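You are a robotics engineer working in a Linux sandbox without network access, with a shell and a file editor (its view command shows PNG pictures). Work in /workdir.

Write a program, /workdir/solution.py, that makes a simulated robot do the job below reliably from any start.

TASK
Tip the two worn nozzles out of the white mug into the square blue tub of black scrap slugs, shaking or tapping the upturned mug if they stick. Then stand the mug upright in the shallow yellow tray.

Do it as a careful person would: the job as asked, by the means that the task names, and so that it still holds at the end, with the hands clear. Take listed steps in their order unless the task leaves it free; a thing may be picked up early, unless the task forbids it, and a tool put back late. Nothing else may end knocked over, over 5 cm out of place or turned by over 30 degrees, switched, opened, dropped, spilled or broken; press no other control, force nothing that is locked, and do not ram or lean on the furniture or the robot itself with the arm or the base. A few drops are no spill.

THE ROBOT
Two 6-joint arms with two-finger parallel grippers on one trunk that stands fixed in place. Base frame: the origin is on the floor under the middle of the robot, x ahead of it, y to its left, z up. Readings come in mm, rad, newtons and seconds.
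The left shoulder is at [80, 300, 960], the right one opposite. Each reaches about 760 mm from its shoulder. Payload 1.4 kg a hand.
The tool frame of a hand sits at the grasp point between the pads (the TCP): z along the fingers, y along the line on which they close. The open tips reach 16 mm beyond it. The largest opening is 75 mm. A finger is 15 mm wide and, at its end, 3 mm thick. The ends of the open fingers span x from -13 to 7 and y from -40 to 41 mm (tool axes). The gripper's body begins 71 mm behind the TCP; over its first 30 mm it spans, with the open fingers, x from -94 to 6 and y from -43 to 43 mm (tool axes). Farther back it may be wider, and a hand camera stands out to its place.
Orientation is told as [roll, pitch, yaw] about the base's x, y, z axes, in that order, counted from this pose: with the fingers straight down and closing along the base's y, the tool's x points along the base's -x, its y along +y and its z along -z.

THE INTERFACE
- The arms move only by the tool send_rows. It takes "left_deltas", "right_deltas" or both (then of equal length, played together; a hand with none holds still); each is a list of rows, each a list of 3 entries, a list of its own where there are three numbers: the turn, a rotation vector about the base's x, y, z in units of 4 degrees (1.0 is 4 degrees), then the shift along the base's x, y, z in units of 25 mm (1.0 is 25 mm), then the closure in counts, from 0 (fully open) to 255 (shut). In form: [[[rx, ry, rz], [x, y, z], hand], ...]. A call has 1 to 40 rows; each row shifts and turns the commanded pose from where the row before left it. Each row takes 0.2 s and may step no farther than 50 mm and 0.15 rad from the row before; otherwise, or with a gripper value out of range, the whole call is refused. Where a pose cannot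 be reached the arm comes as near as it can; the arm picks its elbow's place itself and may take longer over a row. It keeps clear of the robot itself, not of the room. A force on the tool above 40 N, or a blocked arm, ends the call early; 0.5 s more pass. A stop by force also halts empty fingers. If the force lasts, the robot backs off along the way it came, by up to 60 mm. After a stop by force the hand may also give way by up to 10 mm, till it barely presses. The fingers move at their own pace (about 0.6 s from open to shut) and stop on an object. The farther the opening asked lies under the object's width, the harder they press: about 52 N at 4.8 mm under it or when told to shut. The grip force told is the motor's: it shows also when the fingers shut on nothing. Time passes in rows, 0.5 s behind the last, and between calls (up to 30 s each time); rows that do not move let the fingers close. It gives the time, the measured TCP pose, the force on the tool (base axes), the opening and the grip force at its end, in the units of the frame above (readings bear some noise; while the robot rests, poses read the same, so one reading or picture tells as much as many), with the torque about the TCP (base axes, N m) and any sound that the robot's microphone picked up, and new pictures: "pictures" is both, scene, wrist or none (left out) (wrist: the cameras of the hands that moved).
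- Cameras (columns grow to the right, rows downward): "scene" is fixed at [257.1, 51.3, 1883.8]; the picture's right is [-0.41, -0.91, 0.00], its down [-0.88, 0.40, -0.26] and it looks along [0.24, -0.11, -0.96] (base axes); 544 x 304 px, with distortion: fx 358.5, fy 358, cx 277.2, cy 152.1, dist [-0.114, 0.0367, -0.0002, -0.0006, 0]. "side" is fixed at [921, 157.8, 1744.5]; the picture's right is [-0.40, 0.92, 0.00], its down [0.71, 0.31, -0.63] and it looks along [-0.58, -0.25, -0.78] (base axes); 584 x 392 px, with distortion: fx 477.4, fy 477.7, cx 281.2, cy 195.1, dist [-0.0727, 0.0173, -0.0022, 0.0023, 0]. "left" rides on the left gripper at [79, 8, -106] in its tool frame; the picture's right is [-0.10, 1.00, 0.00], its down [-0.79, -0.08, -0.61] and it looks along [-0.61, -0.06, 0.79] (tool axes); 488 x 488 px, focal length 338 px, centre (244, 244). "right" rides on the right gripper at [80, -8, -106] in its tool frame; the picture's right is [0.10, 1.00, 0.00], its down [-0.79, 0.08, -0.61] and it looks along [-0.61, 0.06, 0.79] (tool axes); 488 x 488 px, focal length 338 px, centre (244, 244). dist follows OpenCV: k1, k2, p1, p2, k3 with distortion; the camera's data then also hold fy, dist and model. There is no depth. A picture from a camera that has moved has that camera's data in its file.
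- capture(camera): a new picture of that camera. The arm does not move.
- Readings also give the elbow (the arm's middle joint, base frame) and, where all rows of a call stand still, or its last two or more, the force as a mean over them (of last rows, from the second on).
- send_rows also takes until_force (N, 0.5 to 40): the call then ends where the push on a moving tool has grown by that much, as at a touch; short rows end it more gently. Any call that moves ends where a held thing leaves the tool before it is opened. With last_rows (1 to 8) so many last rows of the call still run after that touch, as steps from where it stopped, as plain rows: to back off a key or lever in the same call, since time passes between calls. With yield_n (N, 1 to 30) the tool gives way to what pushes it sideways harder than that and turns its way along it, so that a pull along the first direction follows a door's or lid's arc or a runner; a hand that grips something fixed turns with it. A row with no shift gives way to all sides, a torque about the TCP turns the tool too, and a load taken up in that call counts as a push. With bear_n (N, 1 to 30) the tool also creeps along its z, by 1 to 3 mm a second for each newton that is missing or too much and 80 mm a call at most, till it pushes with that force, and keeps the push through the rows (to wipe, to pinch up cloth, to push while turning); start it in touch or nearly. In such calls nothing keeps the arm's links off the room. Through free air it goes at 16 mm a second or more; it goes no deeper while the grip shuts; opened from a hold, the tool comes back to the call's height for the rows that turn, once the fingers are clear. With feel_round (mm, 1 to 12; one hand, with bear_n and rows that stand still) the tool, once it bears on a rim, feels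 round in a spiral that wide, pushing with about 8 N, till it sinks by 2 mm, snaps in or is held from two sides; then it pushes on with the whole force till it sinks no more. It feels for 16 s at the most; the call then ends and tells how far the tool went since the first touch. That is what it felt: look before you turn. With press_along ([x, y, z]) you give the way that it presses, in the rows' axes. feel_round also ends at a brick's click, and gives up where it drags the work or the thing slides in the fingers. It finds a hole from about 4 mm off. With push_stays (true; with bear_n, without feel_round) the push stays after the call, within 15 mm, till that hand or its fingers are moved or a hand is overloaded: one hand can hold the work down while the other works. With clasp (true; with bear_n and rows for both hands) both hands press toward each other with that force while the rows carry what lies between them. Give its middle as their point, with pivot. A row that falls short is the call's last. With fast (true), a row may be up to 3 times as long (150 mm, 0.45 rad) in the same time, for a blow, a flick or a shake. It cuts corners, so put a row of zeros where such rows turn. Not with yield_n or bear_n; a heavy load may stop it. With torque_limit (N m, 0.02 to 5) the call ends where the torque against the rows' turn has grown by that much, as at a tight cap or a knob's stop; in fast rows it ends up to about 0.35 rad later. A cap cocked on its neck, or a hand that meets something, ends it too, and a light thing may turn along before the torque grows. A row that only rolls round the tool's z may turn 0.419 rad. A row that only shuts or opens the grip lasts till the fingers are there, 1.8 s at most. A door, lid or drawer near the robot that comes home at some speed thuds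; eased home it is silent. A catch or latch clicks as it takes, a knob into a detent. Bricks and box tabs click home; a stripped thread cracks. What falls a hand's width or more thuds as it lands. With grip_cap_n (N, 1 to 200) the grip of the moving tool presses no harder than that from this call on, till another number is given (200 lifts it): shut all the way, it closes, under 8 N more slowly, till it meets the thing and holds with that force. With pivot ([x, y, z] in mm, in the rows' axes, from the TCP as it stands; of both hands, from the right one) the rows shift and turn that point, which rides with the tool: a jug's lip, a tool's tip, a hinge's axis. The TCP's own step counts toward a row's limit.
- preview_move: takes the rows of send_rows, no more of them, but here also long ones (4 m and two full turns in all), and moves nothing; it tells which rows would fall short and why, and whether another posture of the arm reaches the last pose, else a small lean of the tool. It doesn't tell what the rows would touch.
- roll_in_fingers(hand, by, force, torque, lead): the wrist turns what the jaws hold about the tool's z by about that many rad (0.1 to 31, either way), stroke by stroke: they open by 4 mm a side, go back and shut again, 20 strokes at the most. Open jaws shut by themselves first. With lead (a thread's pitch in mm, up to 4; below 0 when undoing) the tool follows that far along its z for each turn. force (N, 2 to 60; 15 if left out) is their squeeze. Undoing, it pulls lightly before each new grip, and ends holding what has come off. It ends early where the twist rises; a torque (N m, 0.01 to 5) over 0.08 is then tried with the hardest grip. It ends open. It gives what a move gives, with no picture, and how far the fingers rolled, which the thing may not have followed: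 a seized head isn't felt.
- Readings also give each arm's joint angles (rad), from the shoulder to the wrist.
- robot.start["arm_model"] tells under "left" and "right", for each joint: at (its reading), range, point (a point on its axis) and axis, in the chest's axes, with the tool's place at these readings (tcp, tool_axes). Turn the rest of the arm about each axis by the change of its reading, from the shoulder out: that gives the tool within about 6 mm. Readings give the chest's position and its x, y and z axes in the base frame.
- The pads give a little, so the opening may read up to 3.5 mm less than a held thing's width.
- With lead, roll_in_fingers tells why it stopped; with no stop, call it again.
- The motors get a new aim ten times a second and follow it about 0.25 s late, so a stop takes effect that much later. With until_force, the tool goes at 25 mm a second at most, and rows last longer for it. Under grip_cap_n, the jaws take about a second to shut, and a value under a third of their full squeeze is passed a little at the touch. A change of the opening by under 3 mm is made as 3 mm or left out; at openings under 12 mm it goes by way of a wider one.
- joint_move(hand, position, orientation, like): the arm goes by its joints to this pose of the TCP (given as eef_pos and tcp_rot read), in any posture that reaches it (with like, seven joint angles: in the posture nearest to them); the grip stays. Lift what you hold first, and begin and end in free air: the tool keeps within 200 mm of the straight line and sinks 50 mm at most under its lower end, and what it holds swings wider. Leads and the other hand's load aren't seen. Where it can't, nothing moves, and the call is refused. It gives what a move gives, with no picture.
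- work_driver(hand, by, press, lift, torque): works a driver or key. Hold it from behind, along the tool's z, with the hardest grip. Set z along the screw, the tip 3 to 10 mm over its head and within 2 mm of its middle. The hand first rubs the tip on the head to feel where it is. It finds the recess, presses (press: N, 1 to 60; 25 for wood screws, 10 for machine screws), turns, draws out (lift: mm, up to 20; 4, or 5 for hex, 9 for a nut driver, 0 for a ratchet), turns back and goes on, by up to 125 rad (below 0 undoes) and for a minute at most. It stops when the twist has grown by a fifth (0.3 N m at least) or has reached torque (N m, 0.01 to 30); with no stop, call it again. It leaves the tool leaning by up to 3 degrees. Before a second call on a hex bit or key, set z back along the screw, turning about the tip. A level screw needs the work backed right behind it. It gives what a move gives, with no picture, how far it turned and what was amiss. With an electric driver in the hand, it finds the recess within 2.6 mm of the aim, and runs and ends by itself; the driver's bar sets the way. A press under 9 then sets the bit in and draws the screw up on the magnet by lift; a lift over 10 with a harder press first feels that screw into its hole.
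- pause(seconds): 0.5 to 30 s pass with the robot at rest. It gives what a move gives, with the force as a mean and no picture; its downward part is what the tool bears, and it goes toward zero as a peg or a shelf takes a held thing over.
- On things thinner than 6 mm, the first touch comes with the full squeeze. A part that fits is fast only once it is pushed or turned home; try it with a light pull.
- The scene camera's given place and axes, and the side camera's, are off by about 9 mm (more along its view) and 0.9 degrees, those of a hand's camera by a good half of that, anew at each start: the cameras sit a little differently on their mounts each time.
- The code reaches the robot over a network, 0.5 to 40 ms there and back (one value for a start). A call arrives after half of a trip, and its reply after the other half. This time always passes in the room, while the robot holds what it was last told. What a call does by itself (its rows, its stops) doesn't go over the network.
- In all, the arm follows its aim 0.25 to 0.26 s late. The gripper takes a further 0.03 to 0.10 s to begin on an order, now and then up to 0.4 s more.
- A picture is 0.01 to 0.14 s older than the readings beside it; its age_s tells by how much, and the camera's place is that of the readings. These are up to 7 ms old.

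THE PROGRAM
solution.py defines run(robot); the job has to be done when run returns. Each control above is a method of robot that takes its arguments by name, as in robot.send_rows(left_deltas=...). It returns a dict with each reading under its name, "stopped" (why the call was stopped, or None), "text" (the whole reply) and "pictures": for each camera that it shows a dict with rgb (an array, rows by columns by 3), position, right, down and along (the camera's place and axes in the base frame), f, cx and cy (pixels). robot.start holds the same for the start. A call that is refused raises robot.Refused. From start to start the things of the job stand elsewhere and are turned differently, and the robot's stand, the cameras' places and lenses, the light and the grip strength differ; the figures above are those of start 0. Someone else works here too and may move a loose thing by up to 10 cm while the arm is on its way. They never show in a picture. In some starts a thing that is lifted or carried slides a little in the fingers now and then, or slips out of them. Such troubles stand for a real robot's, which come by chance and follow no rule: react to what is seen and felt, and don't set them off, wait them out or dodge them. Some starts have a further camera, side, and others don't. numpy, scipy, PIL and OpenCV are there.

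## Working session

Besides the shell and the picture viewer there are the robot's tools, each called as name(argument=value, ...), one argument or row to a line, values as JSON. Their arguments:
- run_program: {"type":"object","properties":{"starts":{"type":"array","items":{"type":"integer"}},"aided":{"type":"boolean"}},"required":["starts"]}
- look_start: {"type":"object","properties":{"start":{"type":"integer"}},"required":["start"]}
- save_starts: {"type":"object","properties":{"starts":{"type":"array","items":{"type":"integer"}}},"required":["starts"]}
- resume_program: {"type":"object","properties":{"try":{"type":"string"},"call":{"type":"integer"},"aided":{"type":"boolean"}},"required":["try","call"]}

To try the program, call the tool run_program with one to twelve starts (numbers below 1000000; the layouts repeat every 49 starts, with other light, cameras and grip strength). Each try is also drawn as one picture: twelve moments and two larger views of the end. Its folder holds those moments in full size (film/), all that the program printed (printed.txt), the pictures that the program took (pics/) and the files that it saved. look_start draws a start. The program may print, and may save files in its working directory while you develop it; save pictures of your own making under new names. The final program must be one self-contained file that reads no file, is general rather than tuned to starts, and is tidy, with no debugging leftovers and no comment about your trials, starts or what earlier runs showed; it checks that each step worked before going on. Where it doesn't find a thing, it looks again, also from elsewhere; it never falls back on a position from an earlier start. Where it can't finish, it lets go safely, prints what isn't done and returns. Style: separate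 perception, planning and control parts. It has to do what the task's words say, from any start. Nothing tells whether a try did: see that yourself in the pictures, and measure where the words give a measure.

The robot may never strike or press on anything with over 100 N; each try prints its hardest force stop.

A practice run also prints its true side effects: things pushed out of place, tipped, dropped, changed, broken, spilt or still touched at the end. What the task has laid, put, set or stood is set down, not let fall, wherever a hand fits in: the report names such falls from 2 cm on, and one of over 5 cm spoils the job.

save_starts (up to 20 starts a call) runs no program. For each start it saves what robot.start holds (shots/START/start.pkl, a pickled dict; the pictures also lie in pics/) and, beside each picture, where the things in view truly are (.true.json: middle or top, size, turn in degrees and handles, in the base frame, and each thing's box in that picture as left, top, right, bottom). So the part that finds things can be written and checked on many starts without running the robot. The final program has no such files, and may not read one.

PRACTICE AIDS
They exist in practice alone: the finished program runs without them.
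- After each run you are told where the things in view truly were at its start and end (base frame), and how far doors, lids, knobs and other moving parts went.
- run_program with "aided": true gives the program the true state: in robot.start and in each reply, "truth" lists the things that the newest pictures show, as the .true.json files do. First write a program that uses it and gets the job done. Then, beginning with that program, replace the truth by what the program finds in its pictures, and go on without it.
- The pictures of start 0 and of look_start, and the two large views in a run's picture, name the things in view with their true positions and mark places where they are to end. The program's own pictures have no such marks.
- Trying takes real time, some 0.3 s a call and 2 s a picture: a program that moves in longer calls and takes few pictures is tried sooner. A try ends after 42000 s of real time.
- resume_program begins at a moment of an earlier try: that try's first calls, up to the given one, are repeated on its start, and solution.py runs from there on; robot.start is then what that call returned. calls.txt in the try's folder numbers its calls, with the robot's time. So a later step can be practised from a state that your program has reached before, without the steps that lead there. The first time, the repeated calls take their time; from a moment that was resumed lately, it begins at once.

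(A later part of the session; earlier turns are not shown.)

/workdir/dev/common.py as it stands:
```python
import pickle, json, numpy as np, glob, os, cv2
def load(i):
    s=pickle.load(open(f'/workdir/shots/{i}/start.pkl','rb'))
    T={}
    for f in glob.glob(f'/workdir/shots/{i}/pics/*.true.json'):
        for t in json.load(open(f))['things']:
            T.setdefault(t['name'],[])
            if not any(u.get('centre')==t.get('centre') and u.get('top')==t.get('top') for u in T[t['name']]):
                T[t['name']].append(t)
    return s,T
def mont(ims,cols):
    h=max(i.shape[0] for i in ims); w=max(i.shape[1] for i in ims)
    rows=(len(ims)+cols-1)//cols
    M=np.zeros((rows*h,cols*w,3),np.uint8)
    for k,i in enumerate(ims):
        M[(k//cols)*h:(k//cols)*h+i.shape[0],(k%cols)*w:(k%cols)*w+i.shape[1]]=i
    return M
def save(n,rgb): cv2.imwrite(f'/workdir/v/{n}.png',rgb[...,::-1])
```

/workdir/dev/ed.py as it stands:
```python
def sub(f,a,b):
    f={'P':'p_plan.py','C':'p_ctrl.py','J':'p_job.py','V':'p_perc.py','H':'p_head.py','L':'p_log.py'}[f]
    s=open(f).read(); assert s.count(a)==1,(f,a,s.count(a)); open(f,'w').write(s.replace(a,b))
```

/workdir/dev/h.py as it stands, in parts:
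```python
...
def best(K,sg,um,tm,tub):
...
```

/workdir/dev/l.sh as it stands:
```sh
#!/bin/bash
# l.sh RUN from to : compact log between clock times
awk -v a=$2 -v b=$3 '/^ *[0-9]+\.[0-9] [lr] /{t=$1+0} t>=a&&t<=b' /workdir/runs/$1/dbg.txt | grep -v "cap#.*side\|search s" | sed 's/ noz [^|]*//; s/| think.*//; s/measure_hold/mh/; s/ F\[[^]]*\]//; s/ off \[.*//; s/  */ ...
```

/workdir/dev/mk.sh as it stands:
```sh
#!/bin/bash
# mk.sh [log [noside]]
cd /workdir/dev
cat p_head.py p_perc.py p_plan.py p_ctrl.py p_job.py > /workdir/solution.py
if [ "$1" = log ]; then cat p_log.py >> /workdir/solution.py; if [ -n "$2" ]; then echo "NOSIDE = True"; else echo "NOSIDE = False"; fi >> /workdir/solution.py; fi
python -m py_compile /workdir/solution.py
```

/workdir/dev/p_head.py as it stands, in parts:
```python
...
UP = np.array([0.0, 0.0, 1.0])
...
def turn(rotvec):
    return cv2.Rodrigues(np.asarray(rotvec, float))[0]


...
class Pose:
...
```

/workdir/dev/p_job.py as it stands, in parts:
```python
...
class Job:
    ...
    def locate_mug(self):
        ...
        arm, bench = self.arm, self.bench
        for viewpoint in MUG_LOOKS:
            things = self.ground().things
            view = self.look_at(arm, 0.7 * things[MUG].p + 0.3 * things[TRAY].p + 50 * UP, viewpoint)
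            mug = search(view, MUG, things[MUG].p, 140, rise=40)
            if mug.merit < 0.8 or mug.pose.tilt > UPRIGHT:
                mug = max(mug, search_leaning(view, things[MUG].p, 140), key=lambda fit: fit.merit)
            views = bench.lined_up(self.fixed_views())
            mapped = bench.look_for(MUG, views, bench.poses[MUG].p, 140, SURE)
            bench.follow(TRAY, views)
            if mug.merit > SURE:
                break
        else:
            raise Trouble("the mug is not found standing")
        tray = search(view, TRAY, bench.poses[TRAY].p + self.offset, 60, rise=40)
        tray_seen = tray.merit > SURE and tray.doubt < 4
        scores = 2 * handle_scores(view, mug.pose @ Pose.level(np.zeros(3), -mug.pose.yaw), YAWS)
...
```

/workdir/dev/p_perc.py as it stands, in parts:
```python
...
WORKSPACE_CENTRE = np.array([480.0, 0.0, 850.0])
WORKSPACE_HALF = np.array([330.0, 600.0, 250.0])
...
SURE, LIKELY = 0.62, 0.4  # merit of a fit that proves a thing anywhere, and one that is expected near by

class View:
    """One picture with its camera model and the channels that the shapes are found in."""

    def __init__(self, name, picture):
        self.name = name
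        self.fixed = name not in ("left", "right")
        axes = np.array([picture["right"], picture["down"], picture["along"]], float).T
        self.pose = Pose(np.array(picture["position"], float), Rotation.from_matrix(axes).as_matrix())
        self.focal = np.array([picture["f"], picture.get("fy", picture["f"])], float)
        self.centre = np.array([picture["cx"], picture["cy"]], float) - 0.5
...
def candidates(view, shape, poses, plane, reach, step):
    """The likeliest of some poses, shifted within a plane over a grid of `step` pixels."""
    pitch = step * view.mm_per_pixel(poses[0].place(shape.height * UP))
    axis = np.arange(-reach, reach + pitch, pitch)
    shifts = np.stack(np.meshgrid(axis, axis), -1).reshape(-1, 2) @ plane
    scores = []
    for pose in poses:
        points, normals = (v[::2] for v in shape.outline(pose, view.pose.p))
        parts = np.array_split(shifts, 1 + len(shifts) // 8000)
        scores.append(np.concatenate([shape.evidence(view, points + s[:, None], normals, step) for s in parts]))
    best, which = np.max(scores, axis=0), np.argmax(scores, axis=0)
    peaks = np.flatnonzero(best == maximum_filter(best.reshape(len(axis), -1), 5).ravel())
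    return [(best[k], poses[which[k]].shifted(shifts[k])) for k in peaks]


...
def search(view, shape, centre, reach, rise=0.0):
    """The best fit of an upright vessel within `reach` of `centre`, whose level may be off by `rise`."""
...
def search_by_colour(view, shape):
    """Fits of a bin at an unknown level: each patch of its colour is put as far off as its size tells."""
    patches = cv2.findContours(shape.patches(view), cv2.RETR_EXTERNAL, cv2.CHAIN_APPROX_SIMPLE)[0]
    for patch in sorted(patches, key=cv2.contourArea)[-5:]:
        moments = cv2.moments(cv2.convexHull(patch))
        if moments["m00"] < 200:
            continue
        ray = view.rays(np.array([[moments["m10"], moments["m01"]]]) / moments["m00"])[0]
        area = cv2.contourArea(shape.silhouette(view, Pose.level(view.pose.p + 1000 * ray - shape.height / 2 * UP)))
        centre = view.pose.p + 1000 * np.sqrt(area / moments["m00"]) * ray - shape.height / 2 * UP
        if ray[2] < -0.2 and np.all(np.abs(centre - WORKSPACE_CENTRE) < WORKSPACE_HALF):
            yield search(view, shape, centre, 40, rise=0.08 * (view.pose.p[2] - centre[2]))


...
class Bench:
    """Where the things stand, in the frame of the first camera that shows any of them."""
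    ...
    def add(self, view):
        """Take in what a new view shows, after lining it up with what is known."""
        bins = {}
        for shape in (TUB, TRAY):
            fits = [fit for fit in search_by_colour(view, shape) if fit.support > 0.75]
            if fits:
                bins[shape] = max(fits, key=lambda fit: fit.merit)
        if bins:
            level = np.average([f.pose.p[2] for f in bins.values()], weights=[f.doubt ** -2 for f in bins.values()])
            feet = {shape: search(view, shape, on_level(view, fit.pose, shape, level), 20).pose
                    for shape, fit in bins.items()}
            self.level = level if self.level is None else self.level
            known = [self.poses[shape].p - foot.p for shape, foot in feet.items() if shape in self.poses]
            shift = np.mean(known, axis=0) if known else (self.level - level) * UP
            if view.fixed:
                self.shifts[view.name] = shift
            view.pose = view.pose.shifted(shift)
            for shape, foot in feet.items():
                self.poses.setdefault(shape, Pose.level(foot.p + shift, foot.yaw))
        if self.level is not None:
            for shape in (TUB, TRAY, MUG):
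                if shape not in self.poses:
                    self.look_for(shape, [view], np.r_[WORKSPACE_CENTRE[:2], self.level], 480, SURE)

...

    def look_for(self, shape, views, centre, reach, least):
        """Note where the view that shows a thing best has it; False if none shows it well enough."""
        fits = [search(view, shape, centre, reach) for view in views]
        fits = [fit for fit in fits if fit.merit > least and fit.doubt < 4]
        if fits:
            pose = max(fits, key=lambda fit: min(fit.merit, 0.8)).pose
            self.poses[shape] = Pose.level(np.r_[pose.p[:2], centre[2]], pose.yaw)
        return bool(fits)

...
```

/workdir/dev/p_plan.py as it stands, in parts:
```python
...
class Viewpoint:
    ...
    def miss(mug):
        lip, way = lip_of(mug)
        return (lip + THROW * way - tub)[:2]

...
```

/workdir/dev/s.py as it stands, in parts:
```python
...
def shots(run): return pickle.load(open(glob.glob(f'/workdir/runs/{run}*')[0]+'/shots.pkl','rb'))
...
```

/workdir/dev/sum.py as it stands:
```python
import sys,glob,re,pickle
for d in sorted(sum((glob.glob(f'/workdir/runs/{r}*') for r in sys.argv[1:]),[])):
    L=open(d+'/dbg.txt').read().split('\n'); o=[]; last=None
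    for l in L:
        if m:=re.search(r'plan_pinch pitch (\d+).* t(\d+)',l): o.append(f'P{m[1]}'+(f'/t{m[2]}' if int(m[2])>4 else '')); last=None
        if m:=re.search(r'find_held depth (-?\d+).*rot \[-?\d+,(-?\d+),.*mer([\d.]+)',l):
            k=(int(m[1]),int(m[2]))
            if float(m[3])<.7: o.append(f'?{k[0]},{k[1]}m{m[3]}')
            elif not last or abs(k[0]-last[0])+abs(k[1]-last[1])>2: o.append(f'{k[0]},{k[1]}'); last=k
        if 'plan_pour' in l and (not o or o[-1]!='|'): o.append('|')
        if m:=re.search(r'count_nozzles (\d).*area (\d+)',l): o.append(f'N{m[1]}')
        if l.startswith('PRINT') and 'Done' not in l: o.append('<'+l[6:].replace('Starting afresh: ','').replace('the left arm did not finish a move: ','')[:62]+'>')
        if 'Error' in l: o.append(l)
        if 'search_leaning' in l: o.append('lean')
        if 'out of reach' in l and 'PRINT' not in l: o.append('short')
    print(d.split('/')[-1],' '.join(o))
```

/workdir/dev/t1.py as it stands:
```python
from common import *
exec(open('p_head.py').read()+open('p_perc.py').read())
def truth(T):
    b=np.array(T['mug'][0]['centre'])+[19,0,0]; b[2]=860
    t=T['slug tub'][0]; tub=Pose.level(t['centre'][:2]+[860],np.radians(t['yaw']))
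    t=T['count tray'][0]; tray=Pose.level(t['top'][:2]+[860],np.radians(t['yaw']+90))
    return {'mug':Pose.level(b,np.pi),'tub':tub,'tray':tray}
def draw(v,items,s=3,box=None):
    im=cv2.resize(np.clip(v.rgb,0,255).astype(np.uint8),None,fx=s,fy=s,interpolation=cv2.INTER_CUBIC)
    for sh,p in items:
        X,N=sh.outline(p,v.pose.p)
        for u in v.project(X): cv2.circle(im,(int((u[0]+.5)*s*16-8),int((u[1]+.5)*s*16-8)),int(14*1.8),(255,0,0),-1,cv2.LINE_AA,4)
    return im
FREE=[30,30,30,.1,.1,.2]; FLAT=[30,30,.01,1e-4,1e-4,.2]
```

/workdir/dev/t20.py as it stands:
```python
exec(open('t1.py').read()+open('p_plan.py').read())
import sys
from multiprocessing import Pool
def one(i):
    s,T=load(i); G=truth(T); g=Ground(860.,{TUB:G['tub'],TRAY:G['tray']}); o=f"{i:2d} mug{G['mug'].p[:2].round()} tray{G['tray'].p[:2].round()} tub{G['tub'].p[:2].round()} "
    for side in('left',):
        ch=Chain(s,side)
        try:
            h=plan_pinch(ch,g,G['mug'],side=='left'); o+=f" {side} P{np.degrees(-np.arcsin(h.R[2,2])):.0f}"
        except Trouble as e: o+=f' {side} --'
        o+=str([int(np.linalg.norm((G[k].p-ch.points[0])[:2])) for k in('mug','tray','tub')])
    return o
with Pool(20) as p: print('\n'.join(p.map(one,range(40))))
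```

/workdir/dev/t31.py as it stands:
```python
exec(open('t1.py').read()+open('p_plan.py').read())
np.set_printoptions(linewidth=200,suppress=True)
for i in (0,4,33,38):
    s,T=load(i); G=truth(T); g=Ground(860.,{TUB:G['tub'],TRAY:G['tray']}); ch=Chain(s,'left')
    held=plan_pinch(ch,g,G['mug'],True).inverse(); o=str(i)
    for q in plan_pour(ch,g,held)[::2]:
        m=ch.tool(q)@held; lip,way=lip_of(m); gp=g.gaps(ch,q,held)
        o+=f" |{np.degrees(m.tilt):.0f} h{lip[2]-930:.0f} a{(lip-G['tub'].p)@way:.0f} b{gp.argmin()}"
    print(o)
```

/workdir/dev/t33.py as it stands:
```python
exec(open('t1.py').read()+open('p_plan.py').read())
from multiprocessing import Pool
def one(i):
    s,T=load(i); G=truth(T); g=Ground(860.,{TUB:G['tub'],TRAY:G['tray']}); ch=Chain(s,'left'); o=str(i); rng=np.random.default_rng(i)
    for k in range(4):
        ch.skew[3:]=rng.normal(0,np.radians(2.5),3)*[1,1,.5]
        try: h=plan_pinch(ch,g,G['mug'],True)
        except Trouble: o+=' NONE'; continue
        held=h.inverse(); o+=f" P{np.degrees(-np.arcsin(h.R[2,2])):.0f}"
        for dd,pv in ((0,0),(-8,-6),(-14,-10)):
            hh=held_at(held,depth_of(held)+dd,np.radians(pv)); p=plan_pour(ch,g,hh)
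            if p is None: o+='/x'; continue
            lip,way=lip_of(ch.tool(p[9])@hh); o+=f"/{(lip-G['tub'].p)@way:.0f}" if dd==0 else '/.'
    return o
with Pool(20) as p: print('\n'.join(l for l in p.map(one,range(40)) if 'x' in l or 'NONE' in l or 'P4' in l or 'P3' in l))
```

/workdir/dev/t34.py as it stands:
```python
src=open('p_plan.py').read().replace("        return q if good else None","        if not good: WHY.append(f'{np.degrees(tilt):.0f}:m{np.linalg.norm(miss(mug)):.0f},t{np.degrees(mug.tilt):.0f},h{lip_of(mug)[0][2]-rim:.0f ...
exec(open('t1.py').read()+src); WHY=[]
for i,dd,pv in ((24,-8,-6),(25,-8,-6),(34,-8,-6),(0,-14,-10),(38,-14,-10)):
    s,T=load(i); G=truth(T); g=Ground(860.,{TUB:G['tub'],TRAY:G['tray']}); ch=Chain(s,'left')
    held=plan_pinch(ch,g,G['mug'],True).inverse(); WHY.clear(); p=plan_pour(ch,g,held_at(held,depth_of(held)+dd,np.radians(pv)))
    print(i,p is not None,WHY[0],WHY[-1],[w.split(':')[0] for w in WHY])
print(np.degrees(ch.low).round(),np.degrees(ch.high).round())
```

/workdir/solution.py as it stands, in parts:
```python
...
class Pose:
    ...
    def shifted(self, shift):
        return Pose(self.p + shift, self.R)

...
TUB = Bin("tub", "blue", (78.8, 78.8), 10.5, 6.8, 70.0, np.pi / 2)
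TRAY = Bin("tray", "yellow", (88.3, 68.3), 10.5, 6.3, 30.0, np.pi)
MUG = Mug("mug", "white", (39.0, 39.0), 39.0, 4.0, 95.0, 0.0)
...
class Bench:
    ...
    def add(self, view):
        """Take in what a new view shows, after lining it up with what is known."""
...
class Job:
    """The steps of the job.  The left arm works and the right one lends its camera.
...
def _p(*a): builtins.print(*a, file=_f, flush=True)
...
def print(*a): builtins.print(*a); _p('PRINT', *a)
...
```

```bash
cd /workdir/dev; python - <<'EOF'
from ed import sub
sub('P',"[70, 95], [0.22, 1.0]","[55, 95], [0.25, 1.0]")
sub('P',"care * np.linalg.norm(miss(mug)) < 20 and","np.linalg.norm(miss(mug)) < 20 / care ** 1.5 and")
EOF
OMP_NUM_THREADS=1 python t20.py | awk '{print $1, $(NF-3), $(NF-2)}' | sed 's/\[.*//; s/left //' | tr '\n' ';'; echo; OMP_NUM_THREADS=1 python t33.py; OMP_NUM_THREADS=1 python t34.py; sed -i 's/for i in (0,4,33,38)/for i in (0,34,33,38)/' t31.py;  OMP_NUM_THREADS=1 python t31.py
```

```text
0 P60;1 P60;2 P55;3 P60;4 P60;5 P60;6 P55;7 P60;8 P60;9 P60;10 P60;11 P60;12 P60;13 P60;14 P60;15 P60;16 P60;17 P60;18 P60;19 P60;20 P60;21 P60;22 P60;23 P60;24 P60;25 P50;26 P60;27 P60;28 P60;29 P55;30 P50;31 P60;32 P60;33 P45;34 P60;35 P60;36 P60;37 P60;38 P50;39 P55;
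33 P45/-40/./. P45/-40/./. P45/-40/./. P45/-40/./.
24 True 135:m1,t135,h125,g-0,q[48,70,53,-69,62,-113] 135:m1,t135,h125,g-0,q[48,70,53,-69,62,-113] ['135']
25 True 135:m1,t135,h114,g-0,q[43,71,51,-65,49,-113] 135:m1,t135,h114,g-0,q[43,71,51,-65,49,-113] ['135']
34 True 135:m2,t135,h125,g-0,q[49,79,35,-60,65,-113] 135:m2,t135,h125,g-0,q[49,79,35,-60,65,-113] ['135']
0 True 135:m0,t135,h135,g-0,q[42,67,60,-74,68,-113] 130:m0,t130,h116,g-0,q[42,65,64,-71,67,-113] ['135', '130']
38 True 135:m10,t135,h127,g-0,q[40,83,27,-54,64,-113] 135:m10,t135,h127,g-0,q[40,83,27,-54,64,-113] ['135']
[-143.  -83.   27.  -83.   18. -113.] [168. 113. 170.  83. 162. 113.]
0 |55 h87 a-18 b31 |65 h68 a-16 b43 |75 h42 a-27 b44 |85 h25 a-37 b18 |95 h23 a-41 b18 |105 h22 a-43 b5 |115 h43 a-44 b5 |125 h76 a-45 b12
34 |55 h91 a30 b43 |65 h76 a6 b44 |75 h55 a-14 b44 |85 h32 a-29 b44 |95 h22 a-37 b18 |105 h23 a-42 b18 |115 h42 a-45 b5 |125 h74 a-45 b5
33 |55 h94 a-1 b43 |65 h81 a-14 b44 |75 h61 a-24 b44 |85 h40 a-32 b44 |95 h25 a-38 b45 |105 h22 a-42 b18 |115 h42 a-44 b5 |125 h74 a-44 b5 |135 h101 a-39 b14
38 |55 h91 a10 b43 |65 h76 a-6 b44 |75 h54 a-17 b44 |85 h29 a-26 b44 |95 h23 a-33 b18 |105 h23 a-38 b18 |115 h42 a-41 b5 |125 h74 a-39 b12 |135 h106 a-31 b14
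```

```bash
cd /workdir/dev
python - <<'EOF'
exec(open('t1.py').read())
K={}
for i,k in zip((14,15,16,17,18,19),'ABCDEF'):
    s,T=load(i); K[tuple(int(v) for v in T['slug tub'][0]['centre'][:2])]=k; print(i,k,T['slug tub'][0]['centre'],T['count tray'][0]['top'],T['mug'][0]['centre'],'side' in s['pictures'])
open('e8.py','w').write('''
_K = %r
def _test(j):
    t = [t for t in j.robot.start['truth'] if t['name'] == 'slug tub'][0]['centre']; return _K.get((int(t[0]), int(t[1])), '')
_done = set()
def _once(j, ks):
    k = _test(j)
    if k and k in ks and k not in _done: _done.add(k); _p('PRINT TEST', k); return True
def _shift(j, shape, v): j.bench.poses[shape] = j.bench.poses[shape].shifted(np.array(v, float))
_lm, _pu, _fv, _cnt = Job.locate_mug, Job.pick_up, Job.fixed_views, Job.count
def locate_mug(j):
    mug, tray = _lm(j)
    if _once(j, 'A'): _shift(j, MUG, [-60, 70, 0]); mug = mug.shifted(np.array([-60, 70, 0]))
    if _once(j, 'F'): _shift(j, MUG, [-20, -22, 0]); mug = mug.shifted(np.array([-20, -22, 0]))
    return mug, tray
def pick_up(j, mug):
    _pu(j, mug)
    if _once(j, 'B'): _shift(j, TUB, [-60, -70, 0])
    if _once(j, 'C'): _shift(j, TRAY, [-70, 20, 0])
def count(j):
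    _cnt(j)
    if _once(j, 'E'): _shift(j, TRAY, [-45, 30, 0])
def fixed_views(j):
    vs = _fv(j)
    if _test(j) == 'D':
        for v in vs:
            for c in v.channel: v.channel[c] = v.channel[c] * 0 + 20; v.purity[c] = v.purity[c] * 0
    return vs
Job.locate_mug, Job.pick_up, Job.fixed_views, Job.count = locate_mug, pick_up, fixed_views, count
'''%K)
EOF
./mk.sh log noside; cat e8.py >> ../solution.py
```

```text
14 A [507.0, -114.0, 895.0] [551.0, 94.0, 864.0] [552.0, 250.0, 907.0] True
15 B [489.0, -168.0, 895.0] [464.0, 87.0, 864.0] [502.0, 257.0, 907.0] True
16 C [481.0, -171.0, 895.0] [427.0, 25.0, 864.0] [409.0, 160.0, 907.0] True
17 D [553.0, -160.0, 895.0] [520.0, 2.0, 864.0] [502.0, 137.0, 907.0] True
18 E [463.0, -114.0, 895.0] [487.0, 74.0, 864.0] [431.0, 210.0, 907.0] True
19 F [494.0, -136.0, 895.0] [537.0, 74.0, 864.0] [502.0, 250.0, 907.0] True
```

run_program(
  starts=[112,113,114,115,116,117],
  aided=true,
)

```text
start 112: the program ran to its end; ended at 166 s after 98 calls; force stops 0; side effects: none; picture: runs/029_start112/film.png
truly, at the start (base frame, mm): mug middle [552.0, 250.0, 907.0], turned 180.0 degrees; slug tub middle [507.0, -114.0, 895.0], turned -48.0 degrees; flush nozzle middle [585.0, 250.0, 877.0], turned -90.0 degrees; flush nozzle middle [555.0, 250.0, 877.0], turned -90.0 degrees; count tray top [551.0, 94.0, 864.0], turned 110.0 degrees; cross slug middle [485.0, -153.0, 871.0], turned -135.0 degrees; clover slug middle [465.0, -125.0, 871.0], turned 19.0 degrees; spline slug middle [466.0, -124.0, 885.0], turned 12.0 degrees; round slug middle [522.0, -155.0, 871.0], turned -113.0 degrees; square slug middle [503.0, -120.0, 871.0], turned 115.0 degrees; hexagon slug middle [468.0, -90.0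, 871.0], turned 126.0 degrees; oval slug middle [539.0, -124.0, 871.0], turned -142.0 degrees; round slug middle [503.0, -84.0, 871.0], turned 57.0 degrees; star slug middle [536.0, -86.0, 871.0], turned 129.0 degrees; counting tray middle [551.0, 94.0, 875.0], turned 110.0 degrees; wire cutter three length handwheel middle [377.0, 40.0, 787.0], turned to 0.0 degrees (shut 0.0, open 360.0)
truly, at the end (base frame, mm): mug middle [529.0, 104.0, 911.0], turned 166.0 degrees; slug tub middle [507.0, -114.0, 895.0], turned -48.0 degrees; flush nozzle middle [430.0, -115.0, 874.0], turned -122.0 degrees; count tray top [552.0, 91.0, 864.0], turned 108.0 degrees; cross slug middle [485.0, -153.0, 871.0], turned -135.0 degrees; spline slug middle [466.0, -124.0, 885.0], turned 12.0 degrees; clover slug middle [465.0, -125.0, 871.0], turned 19.0 degrees; round slug middle [522.0, -155.0, 871.0], turned -113.0 degrees; square slug middle [503.0, -120.0, 871.0], turned 115.0 degrees; hexagon slug middle [468.0, -90.0, 871.0], turned 126.0 degrees; oval slug middle [539.0, -124.0, 871.0], turned -142.0 degrees; round slug middle [503.0, -84.0, 871.0], turned 57.0 degrees
truly, parts that move: wire cutter three length handwheel turns from 0 (shut) to 360 (open) degrees: 0 at the start, 0 to 0 on the way, 0 at the end; wire cutter three toggle clamp turns from 0 (shut) to 72 (open) degrees: -0 at the start, -0 to -0 on the way, -0 at the end; wire cutter three clamp arm turns from 0 (shut) to 72 (open) degrees: 1 at the start, 1 to 1 on the way, 1 at the end
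Starting afresh: the mug is no longer where it was
Starting afresh: the mug has slid in the fingers
Done: both nozzles are in the tub and the mug stands in the tray.

start 113: the program ran to its end; ended at 110 s after 60 calls; force stops 0; side effects: none; picture: runs/029_start113/film.png
truly, at the start (base frame, mm): mug middle [502.0, 257.0, 907.0], turned 180.0 degrees; slug tub middle [489.0, -168.0, 895.0], turned -113.0 degrees; flush nozzle middle [535.0, 257.0, 877.0], turned -90.0 degrees; flush nozzle middle [505.0, 257.0, 877.0], turned -90.0 degrees; count tray top [464.0, 87.0, 864.0], turned 7.0 degrees; round slug middle [459.0, -200.0, 871.0], turned -178.0 degrees; cross slug middle [444.0, -165.0, 871.0], turned 161.0 degrees; oval slug middle [494.0, -201.0, 871.0], turned 154.0 degrees; square slug middle [482.0, -167.0, 871.0], turned 51.0 degrees; spline slug middle [462.0, -135.0, 885.0], turned -52.0 degrees; star slug middle [527.0, -182.0, 871.0], turned 64.0 degrees; round slug middle [514.0, -151.0, 871.0], turned -8.0 degrees; hexagon slug middle [494.0, -123.0, 871.0], turned 62.0 degrees; counting tray middle [464.0, 87.0, 875.0], turned 7.0 degrees; wire cutter three length handwheel middle [327.0, 40.0, 787.0], turned to 0.0 degrees (shut 0.0, open 360.0); shop rag middle [650.0, -410.0, 687.0], its own corners [[563.0, -331.0, 686.0], [562.0, -491.0, 686.0], [739.0, -499.0, 686.0], [738.0, -322.0, 686.0]], 99% lying open
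truly, at the end (base frame, mm): mug middle [446.0, 105.0, 911.0], turned 134.0 degrees; slug tub middle [489.0, -168.0, 895.0], turned -113.0 degrees; flush nozzle middle [503.0, -225.0, 873.0], turned 92.0 degrees; flush nozzle middle [423.0, -206.0, 873.0], turned 8.0 degrees; count tray top [464.0, 87.0, 864.0], turned 7.0 degrees; round slug middle [459.0, -200.0, 871.0], turned -178.0 degrees; oval slug middle [494.0, -201.0, 871.0], turned 154.0 degrees; cross slug middle [444.0, -165.0, 871.0], turned 161.0 degrees; square slug middle [482.0, -167.0, 871.0], turned 51.0 degrees; spline slug middle [462.0, -135.0, 885.0], turned -52.0 degrees; star slug middle [527.0, -182.0, 871.0], turned 64.0 degrees; round slug middle [514.0, -151.0, 871.0], turned -8.0 degrees; hexagon slug middle [494.0, -123.0, 871.0], turned 62.0 degrees; counting tray middle [464.0, 87.0, 875.0], turned 7.0 degrees
truly, parts that move: wire cutter three length handwheel turns from 0 (shut) to 360 (open) degrees: 0 at the start, 0 to 0 on the way, 0 at the end; wire cutter three toggle clamp turns from 0 (shut) to 72 (open) degrees: -0 at the start, -0 to -0 on the way, -0 at the end; wire cutter three clamp arm turns from 0 (shut) to 72 (open) degrees: 1 at the start, 1 to 1 on the way, 1 at the end; wire cutter three clamp pad slides from 0 (shut) to 2 (open) mm: -0 at the start, -0 to -0 on the way, -0 at the end
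Done: both nozzles are in the tub and the mug stands in the tray.

start 114: the program ran to its end; ended at 115 s after 66 calls; force stops 0; side effects: none; picture: runs/029_start114/film.png
truly, at the start (base frame, mm): mug middle [409.0, 160.0, 907.0], turned -180.0 degrees; slug tub middle [481.0, -171.0, 895.0], turned -28.0 degrees; flush nozzle middle [442.0, 160.0, 877.0], turned -90.0 degrees; flush nozzle middle [412.0, 160.0, 877.0], turned -90.0 degrees; count tray top [427.0, 25.0, 864.0], turned -90.0 degrees; clover slug middle [445.0, -196.0, 871.0], turned 39.0 degrees; spline slug middle [445.0, -194.0, 885.0], turned 32.0 degrees; cross slug middle [474.0, -215.0, 871.0], turned -115.0 degrees; hexagon slug middle [436.0, -162.0, 871.0], turned 146.0 degrees; square slug middle [479.0, -178.0, 871.0], turned 135.0 degrees; round slug middle [467.0, -144.0, 871.0], turned 77.0 degrees; round slug middle [509.0, -204.0, 871.0], turned -93.0 degrees; oval slug middle [514.0, -169.0, 871.0], turned -122.0 degrees; star slug middle [499.0, -135.0, 871.0], turned 149.0 degrees; counting tray middle [427.0, 25.0, 875.0], turned -90.0 degrees; wire cutter three length handwheel middle [327.0, 40.0, 787.0], turned to 0.0 degrees (shut 0.0, open 360.0)
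truly, at the end (base frame, mm): mug middle [402.0, 37.0, 911.0], turned 158.0 degrees; slug tub middle [481.0, -171.0, 895.0], turned -28.0 degrees; flush nozzle middle [503.0, -246.0, 874.0], turned -108.0 degrees; flush nozzle middle [476.0, -110.0, 874.0], turned 48.0 degrees; count tray top [427.0, 25.0, 864.0], turned -90.0 degrees; spline slug middle [445.0, -194.0, 885.0], turned 32.0 degrees; cross slug middle [474.0, -215.0, 871.0], turned -115.0 degrees; clover slug middle [445.0, -196.0, 871.0], turned 39.0 degrees; hexagon slug middle [436.0, -162.0, 871.0], turned 146.0 degrees; round slug middle [509.0, -204.0, 871.0], turned -93.0 degrees; square slug middle [479.0, -178.0, 871.0], turned 135.0 degrees; round slug middle [467.0, -144.0, 871.0], turned 77.0 degrees; oval slug middle [514.0, -169.0, 871.0], turned -122.0 degrees; star slug middle [499.0, -135.0, 871.0], turned 149.0 degrees
truly, parts that move: wire cutter three length handwheel turns from 0 (shut) to 360 (open) degrees: 0 at the start, 0 to 0 on the way, 0 at the end; wire cutter three toggle clamp turns from 0 (shut) to 72 (open) degrees: -0 at the start, -0 to -0 on the way, -0 at the end; wire cutter three clamp arm turns from 0 (shut) to 72 (open) degrees: 1 at the start, 1 to 1 on the way, 1 at the end
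Done: both nozzles are in the tub and the mug stands in the tray.

start 115: the program ran to its end; ended at 266 s after 95 calls; force stops 0; side effects: none; picture: runs/029_start115/film.png
truly, at the start (base frame, mm): mug middle [502.0, 137.0, 907.0], turned 180.0 degrees; slug tub middle [553.0, -160.0, 895.0], turned -180.0 degrees; flush nozzle middle [535.0, 137.0, 877.0], turned -90.0 degrees; flush nozzle middle [505.0, 137.0, 877.0], turned -90.0 degrees; count tray top [520.0, 2.0, 864.0], turned -90.0 degrees; oval slug middle [525.0, -178.0, 871.0], turned 87.0 degrees; star slug middle [555.0, -200.0, 871.0], turned -3.0 degrees; round slug middle [512.0, -144.0, 871.0], turned 115.0 degrees; square slug middle [551.0, -153.0, 871.0], turned -16.0 degrees; round slug middle [578.0, -177.0, 871.0], turned -75.0 degrees; cross slug middle [538.0, -118.0, 871.0], turned 94.0 degrees; wire cutter three length handwheel middle [327.0, 90.0, 787.0], turned to 0.0 degrees (shut 0.0, open 360.0); spline slug middle [573.0, -122.0, 885.0], turned -119.0 degrees; hexagon slug middle [597.0, -147.0, 871.0], turned -5.0 degrees; counting tray middle [520.0, 2.0, 875.0], turned -90.0 degrees; shop rag middle [650.0, -360.0, 687.0], its own corners [[563.0, -281.0, 686.0], [562.0, -441.0, 686.0], [739.0, -449.0, 686.0], [738.0, -272.0, 686.0]], 99% lying open
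truly, at the end (base frame, mm): mug middle [502.0, 137.0, 907.0], turned 180.0 degrees; slug tub middle [553.0, -160.0, 895.0], turned -180.0 degrees; flush nozzle middle [535.0, 137.0, 877.0], turned -90.0 degrees; flush nozzle middle [505.0, 137.0, 877.0], turned -90.0 degrees; count tray top [520.0, 2.0, 864.0], turned -90.0 degrees; oval slug middle [525.0, -178.0, 871.0], turned 87.0 degrees; star slug middle [555.0, -200.0, 871.0], turned -3.0 degrees; round slug middle [512.0, -144.0, 871.0], turned 115.0 degrees; square slug middle [551.0, -153.0, 871.0], turned -16.0 degrees; round slug middle [578.0, -177.0, 871.0], turned -75.0 degrees
truly, parts that move: wire cutter three length handwheel turns from 0 (shut) to 360 (open) degrees: 0 at the start, 0 to 0 on the way, 0 at the end; wire cutter three toggle clamp turns from 0 (shut) to 72 (open) degrees: -0 at the start, -0 to -0 on the way, -0 at the end; wire cutter three clamp arm turns from 0 (shut) to 72 (open) degrees: 1 at the start, 1 to 1 on the way, 1 at the end; wire cutter three clamp pad slides from 0 (shut) to 2 (open) mm: -0 at the start, -0 to -0 on the way, -0 at the end
Starting afresh: the mug is not found standing
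Starting afresh: the mug is not found standing
Starting afresh: no hold on the mug lets the arm reach both tub and tray
Starting afresh: no hold on the mug lets the arm reach both tub and tray
Starting afresh: no hold on the mug lets the arm reach both tub and tray
Starting afresh: no hold on the mug lets the arm reach both tub and tray
Starting afresh: no hold on the mug lets the arm reach both tub and tray
Starting afresh: no hold on the mug lets the arm reach both tub and tray
Not done: 0 of the 2 nozzles seen in the tub.
Not done: the mug is not seen standing in the tray.

start 116: the program ran to its end; ended at 112 s after 65 calls; force stops 0; side effects: none; picture: runs/029_start116/film.png
truly, at the start (base frame, mm): mug middle [431.0, 210.0, 907.0], turned 180.0 degrees; slug tub middle [463.0, -114.0, 895.0], turned -81.0 degrees; flush nozzle middle [464.0, 210.0, 877.0], turned -90.0 degrees; flush nozzle middle [434.0, 210.0, 877.0], turned -90.0 degrees; count tray top [487.0, 74.0, 864.0], turned 76.0 degrees; round slug middle [454.0, -157.0, 871.0], turned -146.0 degrees; cross slug middle [424.0, -135.0, 871.0], turned -168.0 degrees; oval slug middle [485.0, -139.0, 871.0], turned -174.0 degrees; square slug middle [456.0, -117.0, 871.0], turned 83.0 degrees; spline slug middle [423.0, -100.0, 885.0], turned -20.0 degrees; star slug middle [502.0, -106.0, 871.0], turned 96.0 degrees; round slug middle [475.0, -86.0, 871.0], turned 24.0 degrees; hexagon slug middle [443.0, -73.0, 871.0], turned 94.0 degrees; wire cutter three length handwheel middle [327.0, 90.0, 787.0], turned to 0.0 degrees (shut 0.0, open 360.0); counting tray middle [487.0, 74.0, 875.0], turned 76.0 degrees; shop rag middle [650.0, -360.0, 687.0], its own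 corners [[563.0, -281.0, 686.0], [562.0, -441.0, 686.0], [739.0, -449.0, 686.0], [738.0, -272.0, 686.0]], 99% lying open
truly, at the end (base frame, mm): mug middle [478.0, 82.0, 911.0], turned 162.0 degrees; slug tub middle [463.0, -114.0, 895.0], turned -81.0 degrees; flush nozzle middle [480.0, -115.0, 875.0], turned 42.0 degrees; flush nozzle middle [510.0, -53.0, 873.0], turned -129.0 degrees; count tray top [487.0, 74.0, 864.0], turned 76.0 degrees; round slug middle [454.0, -157.0, 871.0], turned -146.0 degrees; cross slug middle [424.0, -135.0, 871.0], turned -168.0 degrees; oval slug middle [485.0, -139.0, 871.0], turned -174.0 degrees; spline slug middle [423.0, -100.0, 885.0], turned -20.0 degrees; square slug middle [455.0, -117.0, 871.0], turned 83.0 degrees; star slug middle [503.0, -106.0, 871.0], turned 97.0 degrees; hexagon slug middle [443.0, -73.0, 871.0], turned 94.0 degrees; round slug middle [475.0, -86.0, 871.0], turned 24.0 degrees; wire cutter three length handwheel middle [327.0, 90.0, 787.0], turned to 0.0 degrees (shut 0.0, open 360.0)
truly, parts that move: wire cutter three length handwheel turns from 0 (shut) to 360 (open) degrees: 0 at the start, 0 to 0 on the way, 0 at the end; wire cutter three toggle clamp turns from 0 (shut) to 72 (open) degrees: -0 at the start, -0 to -0 on the way, -0 at the end; wire cutter three clamp arm turns from 0 (shut) to 72 (open) degrees: 1 at the start, 1 to 1 on the way, 1 at the end; wire cutter three clamp pad slides from 0 (shut) to 2 (open) mm: -0 at the start, -0 to -0 on the way, -0 at the end
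Done: both nozzles are in the tub and the mug stands in the tray.

start 117: the program ran to its end; ended at 182 s after 109 calls; force stops 0; side effects: none; picture: runs/029_start117/film.png
truly, at the start (base frame, mm): mug middle [502.0, 250.0, 907.0], turned 180.0 degrees; slug tub middle [494.0, -136.0, 895.0], turned -90.0 degrees; flush nozzle middle [535.0, 250.0, 877.0], turned -90.0 degrees; flush nozzle middle [505.0, 250.0, 877.0], turned -90.0 degrees; count tray top [537.0, 74.0, 864.0], turned 14.0 degrees; round slug middle [478.0, -177.0, 871.0], turned -155.0 degrees; cross slug middle [452.0, -150.0, 871.0], turned -177.0 degrees; oval slug middle [511.0, -164.0, 871.0], turned 176.0 degrees; square slug middle [487.0, -138.0, 871.0], turned 73.0 degrees; clover slug middle [455.0, -116.0, 871.0], turned -23.0 degrees; spline slug middle [457.0, -115.0, 885.0], turned -30.0 degrees; star slug middle [534.0, -135.0, 871.0], turned 87.0 degrees; round slug middle [511.0, -111.0, 871.0], turned 15.0 degrees; hexagon slug middle [481.0, -92.0, 871.0], turned 84.0 degrees; wire cutter three length handwheel middle [327.0, 90.0, 787.0], turned to 0.0 degrees (shut 0.0, open 360.0); counting tray middle [537.0, 74.0, 875.0], turned 14.0 degrees
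truly, at the end (base frame, mm): mug middle [523.0, 86.0, 911.0], turned 122.0 degrees; slug tub middle [494.0, -136.0, 895.0], turned -90.0 degrees; flush nozzle middle [512.0, -143.0, 881.0], turned -37.0 degrees; flush nozzle middle [480.0, -74.0, 886.0], turned 180.0 degrees; count tray top [537.0, 74.0, 864.0], turned 14.0 degrees; round slug middle [478.0, -177.0, 871.0], turned -155.0 degrees; cross slug middle [452.0, -150.0, 871.0], turned -177.0 degrees; oval slug middle [511.0, -165.0, 871.0], turned 176.0 degrees; spline slug middle [457.0, -115.0, 885.0], turned -30.0 degrees; square slug middle [487.0, -138.0, 871.0], turned 73.0 degrees; clover slug middle [455.0, -116.0, 871.0], turned -23.0 degrees; star slug middle [534.0, -135.0, 871.0], turned 87.0 degrees; wire cutter three length handwheel middle [327.0, 90.0, 787.0], turned to 0.0 degrees (shut 0.0, open 360.0)
truly, parts that move: wire cutter three length handwheel turns from 0 (shut) to 360 (open) degrees: 0 at the start, 0 to 0 on the way, 0 at the end; wire cutter three toggle clamp turns from 0 (shut) to 72 (open) degrees: -0 at the start, -0 to -0 on the way, -0 at the end; wire cutter three clamp arm turns from 0 (shut) to 72 (open) degrees: 1 at the start, 1 to 1 on the way, 1 at the end
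Starting afresh: the mug is no longer where it was
Starting afresh: the left arm did not finish a move: stopped in row 6 (left hand): the held thing left the tool; the commanded pose is now the measured one
Starting afresh: the left arm did not finish a move: stopped in row 4 (left hand): the held thing left the tool; the commanded pose is now the measured one
Done: both nozzles are in the tub and the mug stands in the tray.
```

```bash
cd /workdir/dev; python sum.py 029 | cut -c1-420; grep -v "cap#.*scene\|search scene" ../runs/029_start115/dbg.txt | sed 's/ noz .*//; s/ F\[.*//' | sed -n 7,52p | cut -c1-130
```

```text
029_start112 <TEST A> P60 <the mug is no longer where it was> lean P60 37,-2 -15,1 <the mug has slid in the fingers> P60 35,-1 | 34,-4 | 30,-8 N2
029_start113 lean P60 29,0 <TEST B> | N2 lean
029_start114 P60 29,1 <TEST C> | N2
029_start115 lean lean lean <the mug is not found standing> lean lean lean <the mug is not found standing> lean <no hold on the mug lets the arm reach both tub and tray> lean <no hold on the mug lets the arm reach both tub and tray> lean <no hold on the mug lets the arm reach both tub and tray> lean <no hold on the mug lets the arm reach both tub and tray> lean <no hold on the mug lets the arm reach both tub and tray
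029_start116 P60 28,0 | N2 <TEST E>
029_start117 <TEST F> P60 <the mug is no longer where it was> P60 29,-1 <stopped in row 6 (left hand): the held thing left the tool; th> P60 32,-1 | <stopped in row 4 (left hand): the held thing left the tool; th> P55 31,-2 26,-1 | 23,-10 21,-9 N2
 19.4 l survey n17 at[294,232,1106] e[-1,-0,1][-1,-0,0] g75.0
   cap#2 left survey mug [521,137,860] y180 t0
 22.0 l survey n9 at[314,78,1113] e[0,4,-1][0,-0,1] g75.0
   cap#3 left survey mug [521,137,860] y180 t0
      search left tray [516,-22,882] y175 t5.7 sup0.86 mer0.87 d0.7
      search left tub [508,-164,883] y-3 t10.2 sup0.43 mer0.49 d1.3
      search left mug [938,-275,885] y1 t14.2 sup0.91 mer0.88 d3.3
 30.6 l survey>park n22 at[300,449,1081] e[0,-1,-1][0,1,-1] g75.0
 35.1 r survey n20 at[294,-235,1124] e[-0,1,0][1,-0,-0] g75.0
   cap#4 right survey mug [521,137,860] y180 t0
      search right tub [550,-168,851] y2 t2.0 sup0.75 mer0.76 d1.2
 40.9 r survey n25 at[349,-138,1131] e[-1,-0,0][-0,0,0] g75.0
   cap#5 right survey mug [521,137,860] y180 t0
      search right tray [504,1,861] y-179 t0.6 sup0.82 mer0.86 d0.7
 44.5 r survey>park n14 at[298,-448,1081] e[-1,2,-1][0,0,-0] g75.0
 49.1 r look_into_tub n20 at[521,-205,1059] e[-2,-2,2][-1,-0,0] g75.0
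   cap#7 right look_into_tub mug [521,137,860] y180 t0
 53.7 r look_into_tub>park n20 at[301,-450,1082] e[1,-0,-0][1,0,-0] g75.0
      search right tub [549,-153,857] y1 t1.4 sup0.91 mer0.90 d0.7
 61.0 l locate_mug>locate_mug n32 at[616,-96,1084] e[-1,3,6][-0,0,0] g75.0
   cap#8 left locate_mug>locate_mug mug [521,137,860] y180 t0
      search left mug [1022,-310,845] y-0 t0.6 sup0.38 mer0.32 d24.1
      search_leaning left mug [835,-236,891] y2 t25.0 sup0.58 mer0.34 d9.4
 71.6 l locate_mug>locate_mug n40 at[630,-117,1057] e[-4,-4,-9][5,-3,-3] g75.0
 72.7 l locate_mug>locate_mug n3 at[631,-115,1073] e[-2,-2,6][0,-1,-0] g75.0
   cap#10 left locate_mug>locate_mug mug [521,137,860] y180 t0
      search left mug [853,-246,886] y0 t0.5 sup0.55 mer0.45 d4.6
      search_leaning left mug [869,-255,896] y1 t13.7 sup0.43 mer0.35 d6.9
 83.2 l locate_mug>locate_mug n40 at[666,-62,1065] e[0,2,-0][-2,1,1] g75.0
 84.1 l locate_mug>locate_mug n2 at[665,-63,1068] e[-1,1,2][-0,0,0] g75.0
   cap#12 left locate_mug>locate_mug mug [521,137,860] y180 t0
      search left mug [957,-361,930] y-0 t6.6 sup0.38 mer0.26 d19.9
      search_leaning left mug [1028,-433,907] y-4 t36.2 sup0.70 mer0.52 d29.2
PRINT Starting afresh: the mug is not found standing
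 87.3 l let_go>release n4 at[665,-63,1068] e[-1,1,2][-0,0,0] g46.0
 88.9 l let_go>release n5 at[665,-64,1078] e[0,-0,-10][1,1,-0] g46.0
 90.2 r let_go>park n4 at[301,-450,1082] e[1,-0,-0][1,0,-0] g75.0
 97.1 l let_go>park n32 at[302,452,1082] e[2,2,0][0,-0,-1] g46.0
104.1 l locate_mug>locate_mug n32 at[618,-97,1081] e[0,2,4][-0,0,-0] g46.0
   cap#14 left locate_mug>locate_mug mug [521,137,860] y180 t0
      search left mug [1024,-311,844] y-0 t0.9 sup0.36 mer0.30 d26.9
      search_leaning left mug [826,-213,902] y3 t30.0 sup0.54 mer0.43 d38.8
114.9 l locate_mug>locate_mug n40 at[630,-116,1055] e[-4,-3,-12][5,-3,-3] g46.0
116.0 l locate_mug>locate_mug n3 at[634,-113,1050] e[0,-1,-16][1,1,0] g46.0
   cap#16 left locate_mug>locate_mug mug [521,137,860] y180 t0
      search left mug [1126,-211,844] y-0 t1.3 sup0.35 mer0.33 d28.2
```

```bash
cd /workdir/dev; grep -n "left the tool" ../runs/029_start117/dbg.txt | cut -c1-110; ./l.sh 029_start117 55 112 | grep -v "plan_\|search\|track" | cut -c1-120
```

```text
54: 55.8 l pour>carry n7 at[532,258,988] e[7,-1,12][-1,-4,1] g0.0 F[2,-0,0] stopped in row 6 (left hand): the 
55:PRINT Starting afresh: the left arm did not finish a move: stopped in row 6 (left hand): the held thing lef
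96: 93.2 l pour n22 at[568,95,1016] e[-43,197,8][-11,48,45] g0.0 F[2,-1,1] stopped in row 4 (left hand): the h
98:PRINT Starting afresh: the left arm did not finish a move: stopped in row 4 (left hand): the held thing lef
 55.8 l pour>carry n7 at[532,258,988] e[7,-1,12][-1,-4,1] g0.0 stopped in row 6 (left hand): the held thing left the too
PRINT Starting afresh: the left arm did not finish a move: stopped in row 6 (left hand): the held thing left the tool; t
 57.5 l let_go>release n4 at[531,258,987] e[-1,-0,-1][0,0,-0] g45.6 
 59.4 l let_go>release n7 at[530,258,1035] e[-1,0,1][-0,-0,-0] g45.6 
 60.7 r let_go>park n4 at[302,-449,1060] e[2,1,-1][1,1,0] g75.0 
 63.9 l let_go>park n13 at[303,450,1062] e[3,-0,1][0,-0,-1] g45.6 
 67.0 l locate_mug>locate_mug n13 at[430,190,1061] e[-4,1,1][-1,-0,0] g45.6 
 cap#12 left locate_mug>locate_mug mug [538,228,860] y151 t0
 cap#13 scene locate_mug>locate_mug mug [538,228,860] y151 t0
 70.4 l pick_up>pick_up n7 at[498,282,1034] e[-2,-2,5][0,-1,-0] g45.6 
 72.2 l pick_up>pick_up n6 at[528,284,1002] e[-4,-1,0][0,0,-0] g45.6 
 73.5 l pick_up>pick_up n4 at[531,284,1001] e[-1,-1,-1][0,-0,-0] g45.6 
 76.0 l pick_up>pick_up n9 at[534,284,933] e[2,0,7][0,-0,-0] g45.6 
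 77.3 l pick_up>pick_up n4 at[534,284,930] e[2,0,3][0,-0,-0] g45.6 
 78.6 l pick_up>pick_up n4 at[534,283,926] e[2,-0,-0][0,-0,-0] g45.6 
 80.3 l pick_up>pick_up n4 at[535,283,924] e[3,-0,-2][0,-1,-0] g9.0 
 cap#16 left pick_up>pick_up>mh mug [540,231,862] y154 t3
 find_held depth 32 moved [3,-0,-1] rot [2,-1,-2] sup0.87 mer0.88 at [535,245,863] t3
 82.4 l pick_up>pick_up n6 at[535,283,925] e[3,-0,-1][-0,-1,-0] g9.0 
 84.1 l pour>carry n6 at[540,280,973] e[3,0,-3][-0,-1,0] g9.0 
 cap#17 left pour>carry>mh mug [545,230,908] y155 t1
 find_held depth 32 moved [4,-0,-1] rot [3,-1,-1] sup0.90 mer0.90 at [539,245,910] t1
 86.2 l pour>carry n6 at[540,232,974] e[3,2,-2][-0,-1,0] g9.0 
 cap#18 left pour>carry>mh mug [540,183,908] y148 t1
 find_held depth 32 moved [4,-0,-1] rot [3,-1,-1] sup0.85 mer0.89 at [535,197,911] t1
 88.3 l pour>carry n6 at[540,182,974] e[2,2,-2][-0,-1,0] g9.0 
 cap#19 left pour>carry>mh mug [536,134,908] y140 t1
 find_held depth 32 moved [4,-0,-1] rot [3,-1,-1] sup0.83 mer0.87 at [531,148,911] t1
 90.3 l pour>carry n6 at[541,130,975] e[2,2,-1][-0,-1,1] g9.0 
 cap#20 left pour>carry>mh mug [531,84,910] y133 t1
 find_held depth 32 moved [4,-0,-1] rot [3,-1,-1] sup0.84 mer0.87 at [527,97,912] t1
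 cap#21 scene pour>moved mug [531,84,910] y133 t1
 93.2 l pour n22 at[568,95,1016] e[-43,197,8][-11,48,45] g0.0 stopped in row 4 (left hand): the held thing left the tool
 POUR err [-8,45,-82] tilt 0 11 gap 51 tub [494,-136]
PRINT Starting afresh: the left arm did not finish a move: stopped in row 4 (left hand): the held thing left the tool; t
 94.5 l let_go>release n4 at[568,95,1015] e[-0,-1,-0][0,0,-0] g45.9 
 96.2 l let_go>release n6 at[567,96,1038] e[-1,1,3][-0,-1,0] g45.9 
 97.6 r let_go>park n4 at[302,-449,1061] e[2,1,-2][1,1,0] g75.0 
101.9 l let_go>park n19 at[303,449,1062] e[3,-1,-0][0,-0,-0] g45.9 
105.9 l locate_mug>locate_mug n17 at[459,94,1064] e[-0,-2,2][-1,-0,0] g45.9 
 cap#22 left locate_mug>locate_mug mug [554,84,864] y107 t0
 cap#23 scene locate_mug>locate_mug mug [554,84,864] y107 t0
109.4 l pick_up>pick_up n7 at[545,144,1034] e[-1,-2,-1][-0,0,0] g45.9 
111.2 l pick_up>pick_up n6 at[573,135,1009] e[-0,1,3][0,-1,0] g45.9 
```

```bash
cd /workdir/dev; python - <<'EOF'
from ed import sub
sub('V','''        bins = {}
        for shape in (TUB, TRAY):
            fits = [fit for fit in search_by_colour(view, shape) if fit.support > 0.75]
            if fits:
                bins[shape] = max(fits, key=lambda fit: fit.merit)
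        if bins:
''','''        bins = find_bins(view)
        if bins and not view.fixed:
            lean = np.cross(np.mean([fit.pose.R[:, 2] for fit in bins.values()], axis=0), UP)
            view.pose = Pose(view.pose.p, turn(lean) @ view.pose.R)
            bins = find_bins(view)
        if bins:
''')
sub('V','''        if ray[2] < -0.2 and np.all(np.abs(centre - WORKSPACE_CENTRE) < WORKSPACE_HALF):
            yield search(view, shape, centre, 40, rise=0.08 * (view.pose.p[2] - centre[2]))
''','''        if ray[2] < -0.2 and in_workspace(centre):
            yield search(view, shape, centre, 40, rise=0.08 * (view.pose.p[2] - centre[2]))


def find_bins(view):
    """The best fit of each bin that a view shows well."""
    fits = {shape: [fit for fit in search_by_colour(view, shape) if fit.support > 0.75] for shape in (TUB, TRAY)}
    return {shape: max(found, key=lambda fit: fit.merit) for shape, found in fits.items() if found}
''')
sub('V','''class View:
''','''def in_workspace(point):
    return np.all(np.abs(point - WORKSPACE_CENTRE) < WORKSPACE_HALF)


class View:
''')
sub('V','''    return [(best[k], poses[which[k]].shifted(shifts[k])) for k in peaks]''','''    return [(best[k], poses[which[k]].shifted(shifts[k])) for k in peaks]''')
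sub('V','''        fits = [search(view, shape, centre, reach) for view in views]
        fits = [fit for fit in fits if fit.merit > least and fit.doubt < 4]
''','''        fits = [search(view, shape, centre, reach, rise=0 if view.fixed else 30) for view in views]
        fits = [fit for fit in fits if fit.merit > SURE and fit.doubt < 4 and in_workspace(fit.pose.p)]
''')
sub('V',"def look_for(self, shape, views, centre, reach, least):","def look_for(self, shape, views, centre, reach):")
sub('V',"self.look_for(shape, [view], np.r_[WORKSPACE_CENTRE[:2], self.level], 480, SURE)","self.look_for(shape, [view], np.r_[WORKSPACE_CENTRE[:2], self.level], 480 if view.fixed else 300)")
sub('J',"bench.poses[MUG].p, 140, SURE)","bench.poses[MUG].p, 140)")
EOF
cat > t35.py <<'EOF'
exec(open('t1.py').read())
import pickle,time
S=pickle.load(open('/workdir/runs/029_start115/shots.pkl','rb')); b=Bench()
for s in S:
    if s['where']=='survey' and s['name'] in('left','right'):
        v=View(s['name'],s['pic']); v.pose=Pose(*s['tool'])@Pose(*s['mount']); t=time.time(); b.add(v)
        print(s['name'],round(time.time()-t,1),b.level,{k.name:p.p.round().tolist() for k,p in b.poses.items()})
cv2.imwrite('/workdir/v/m.png',np.hstack([cv2.resize(s['pic']['rgb'],(300,300),interpolation=cv2.INTER_AREA) for s in S if s['where']=='survey' and s['name'] in('left','right')])[...,::-1])
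EOF
OMP_NUM_THREADS=1 python t35.py
```

```text
left 0.2 None {}
left 4.9 867.0390348762505 {'tray': [486.0, -36.0, 867.0], 'tub': [518.0, -233.0, 867.0], 'mug': [498.0, 97.0, 867.0]}
right 0.4 867.0390348762505 {'tray': [486.0, -36.0, 867.0], 'tub': [518.0, -233.0, 867.0], 'mug': [498.0, 97.0, 867.0]}
right 0.4 867.0390348762505 {'tray': [486.0, -36.0, 867.0], 'tub': [518.0, -233.0, 867.0], 'mug': [498.0, 97.0, 867.0]}
```

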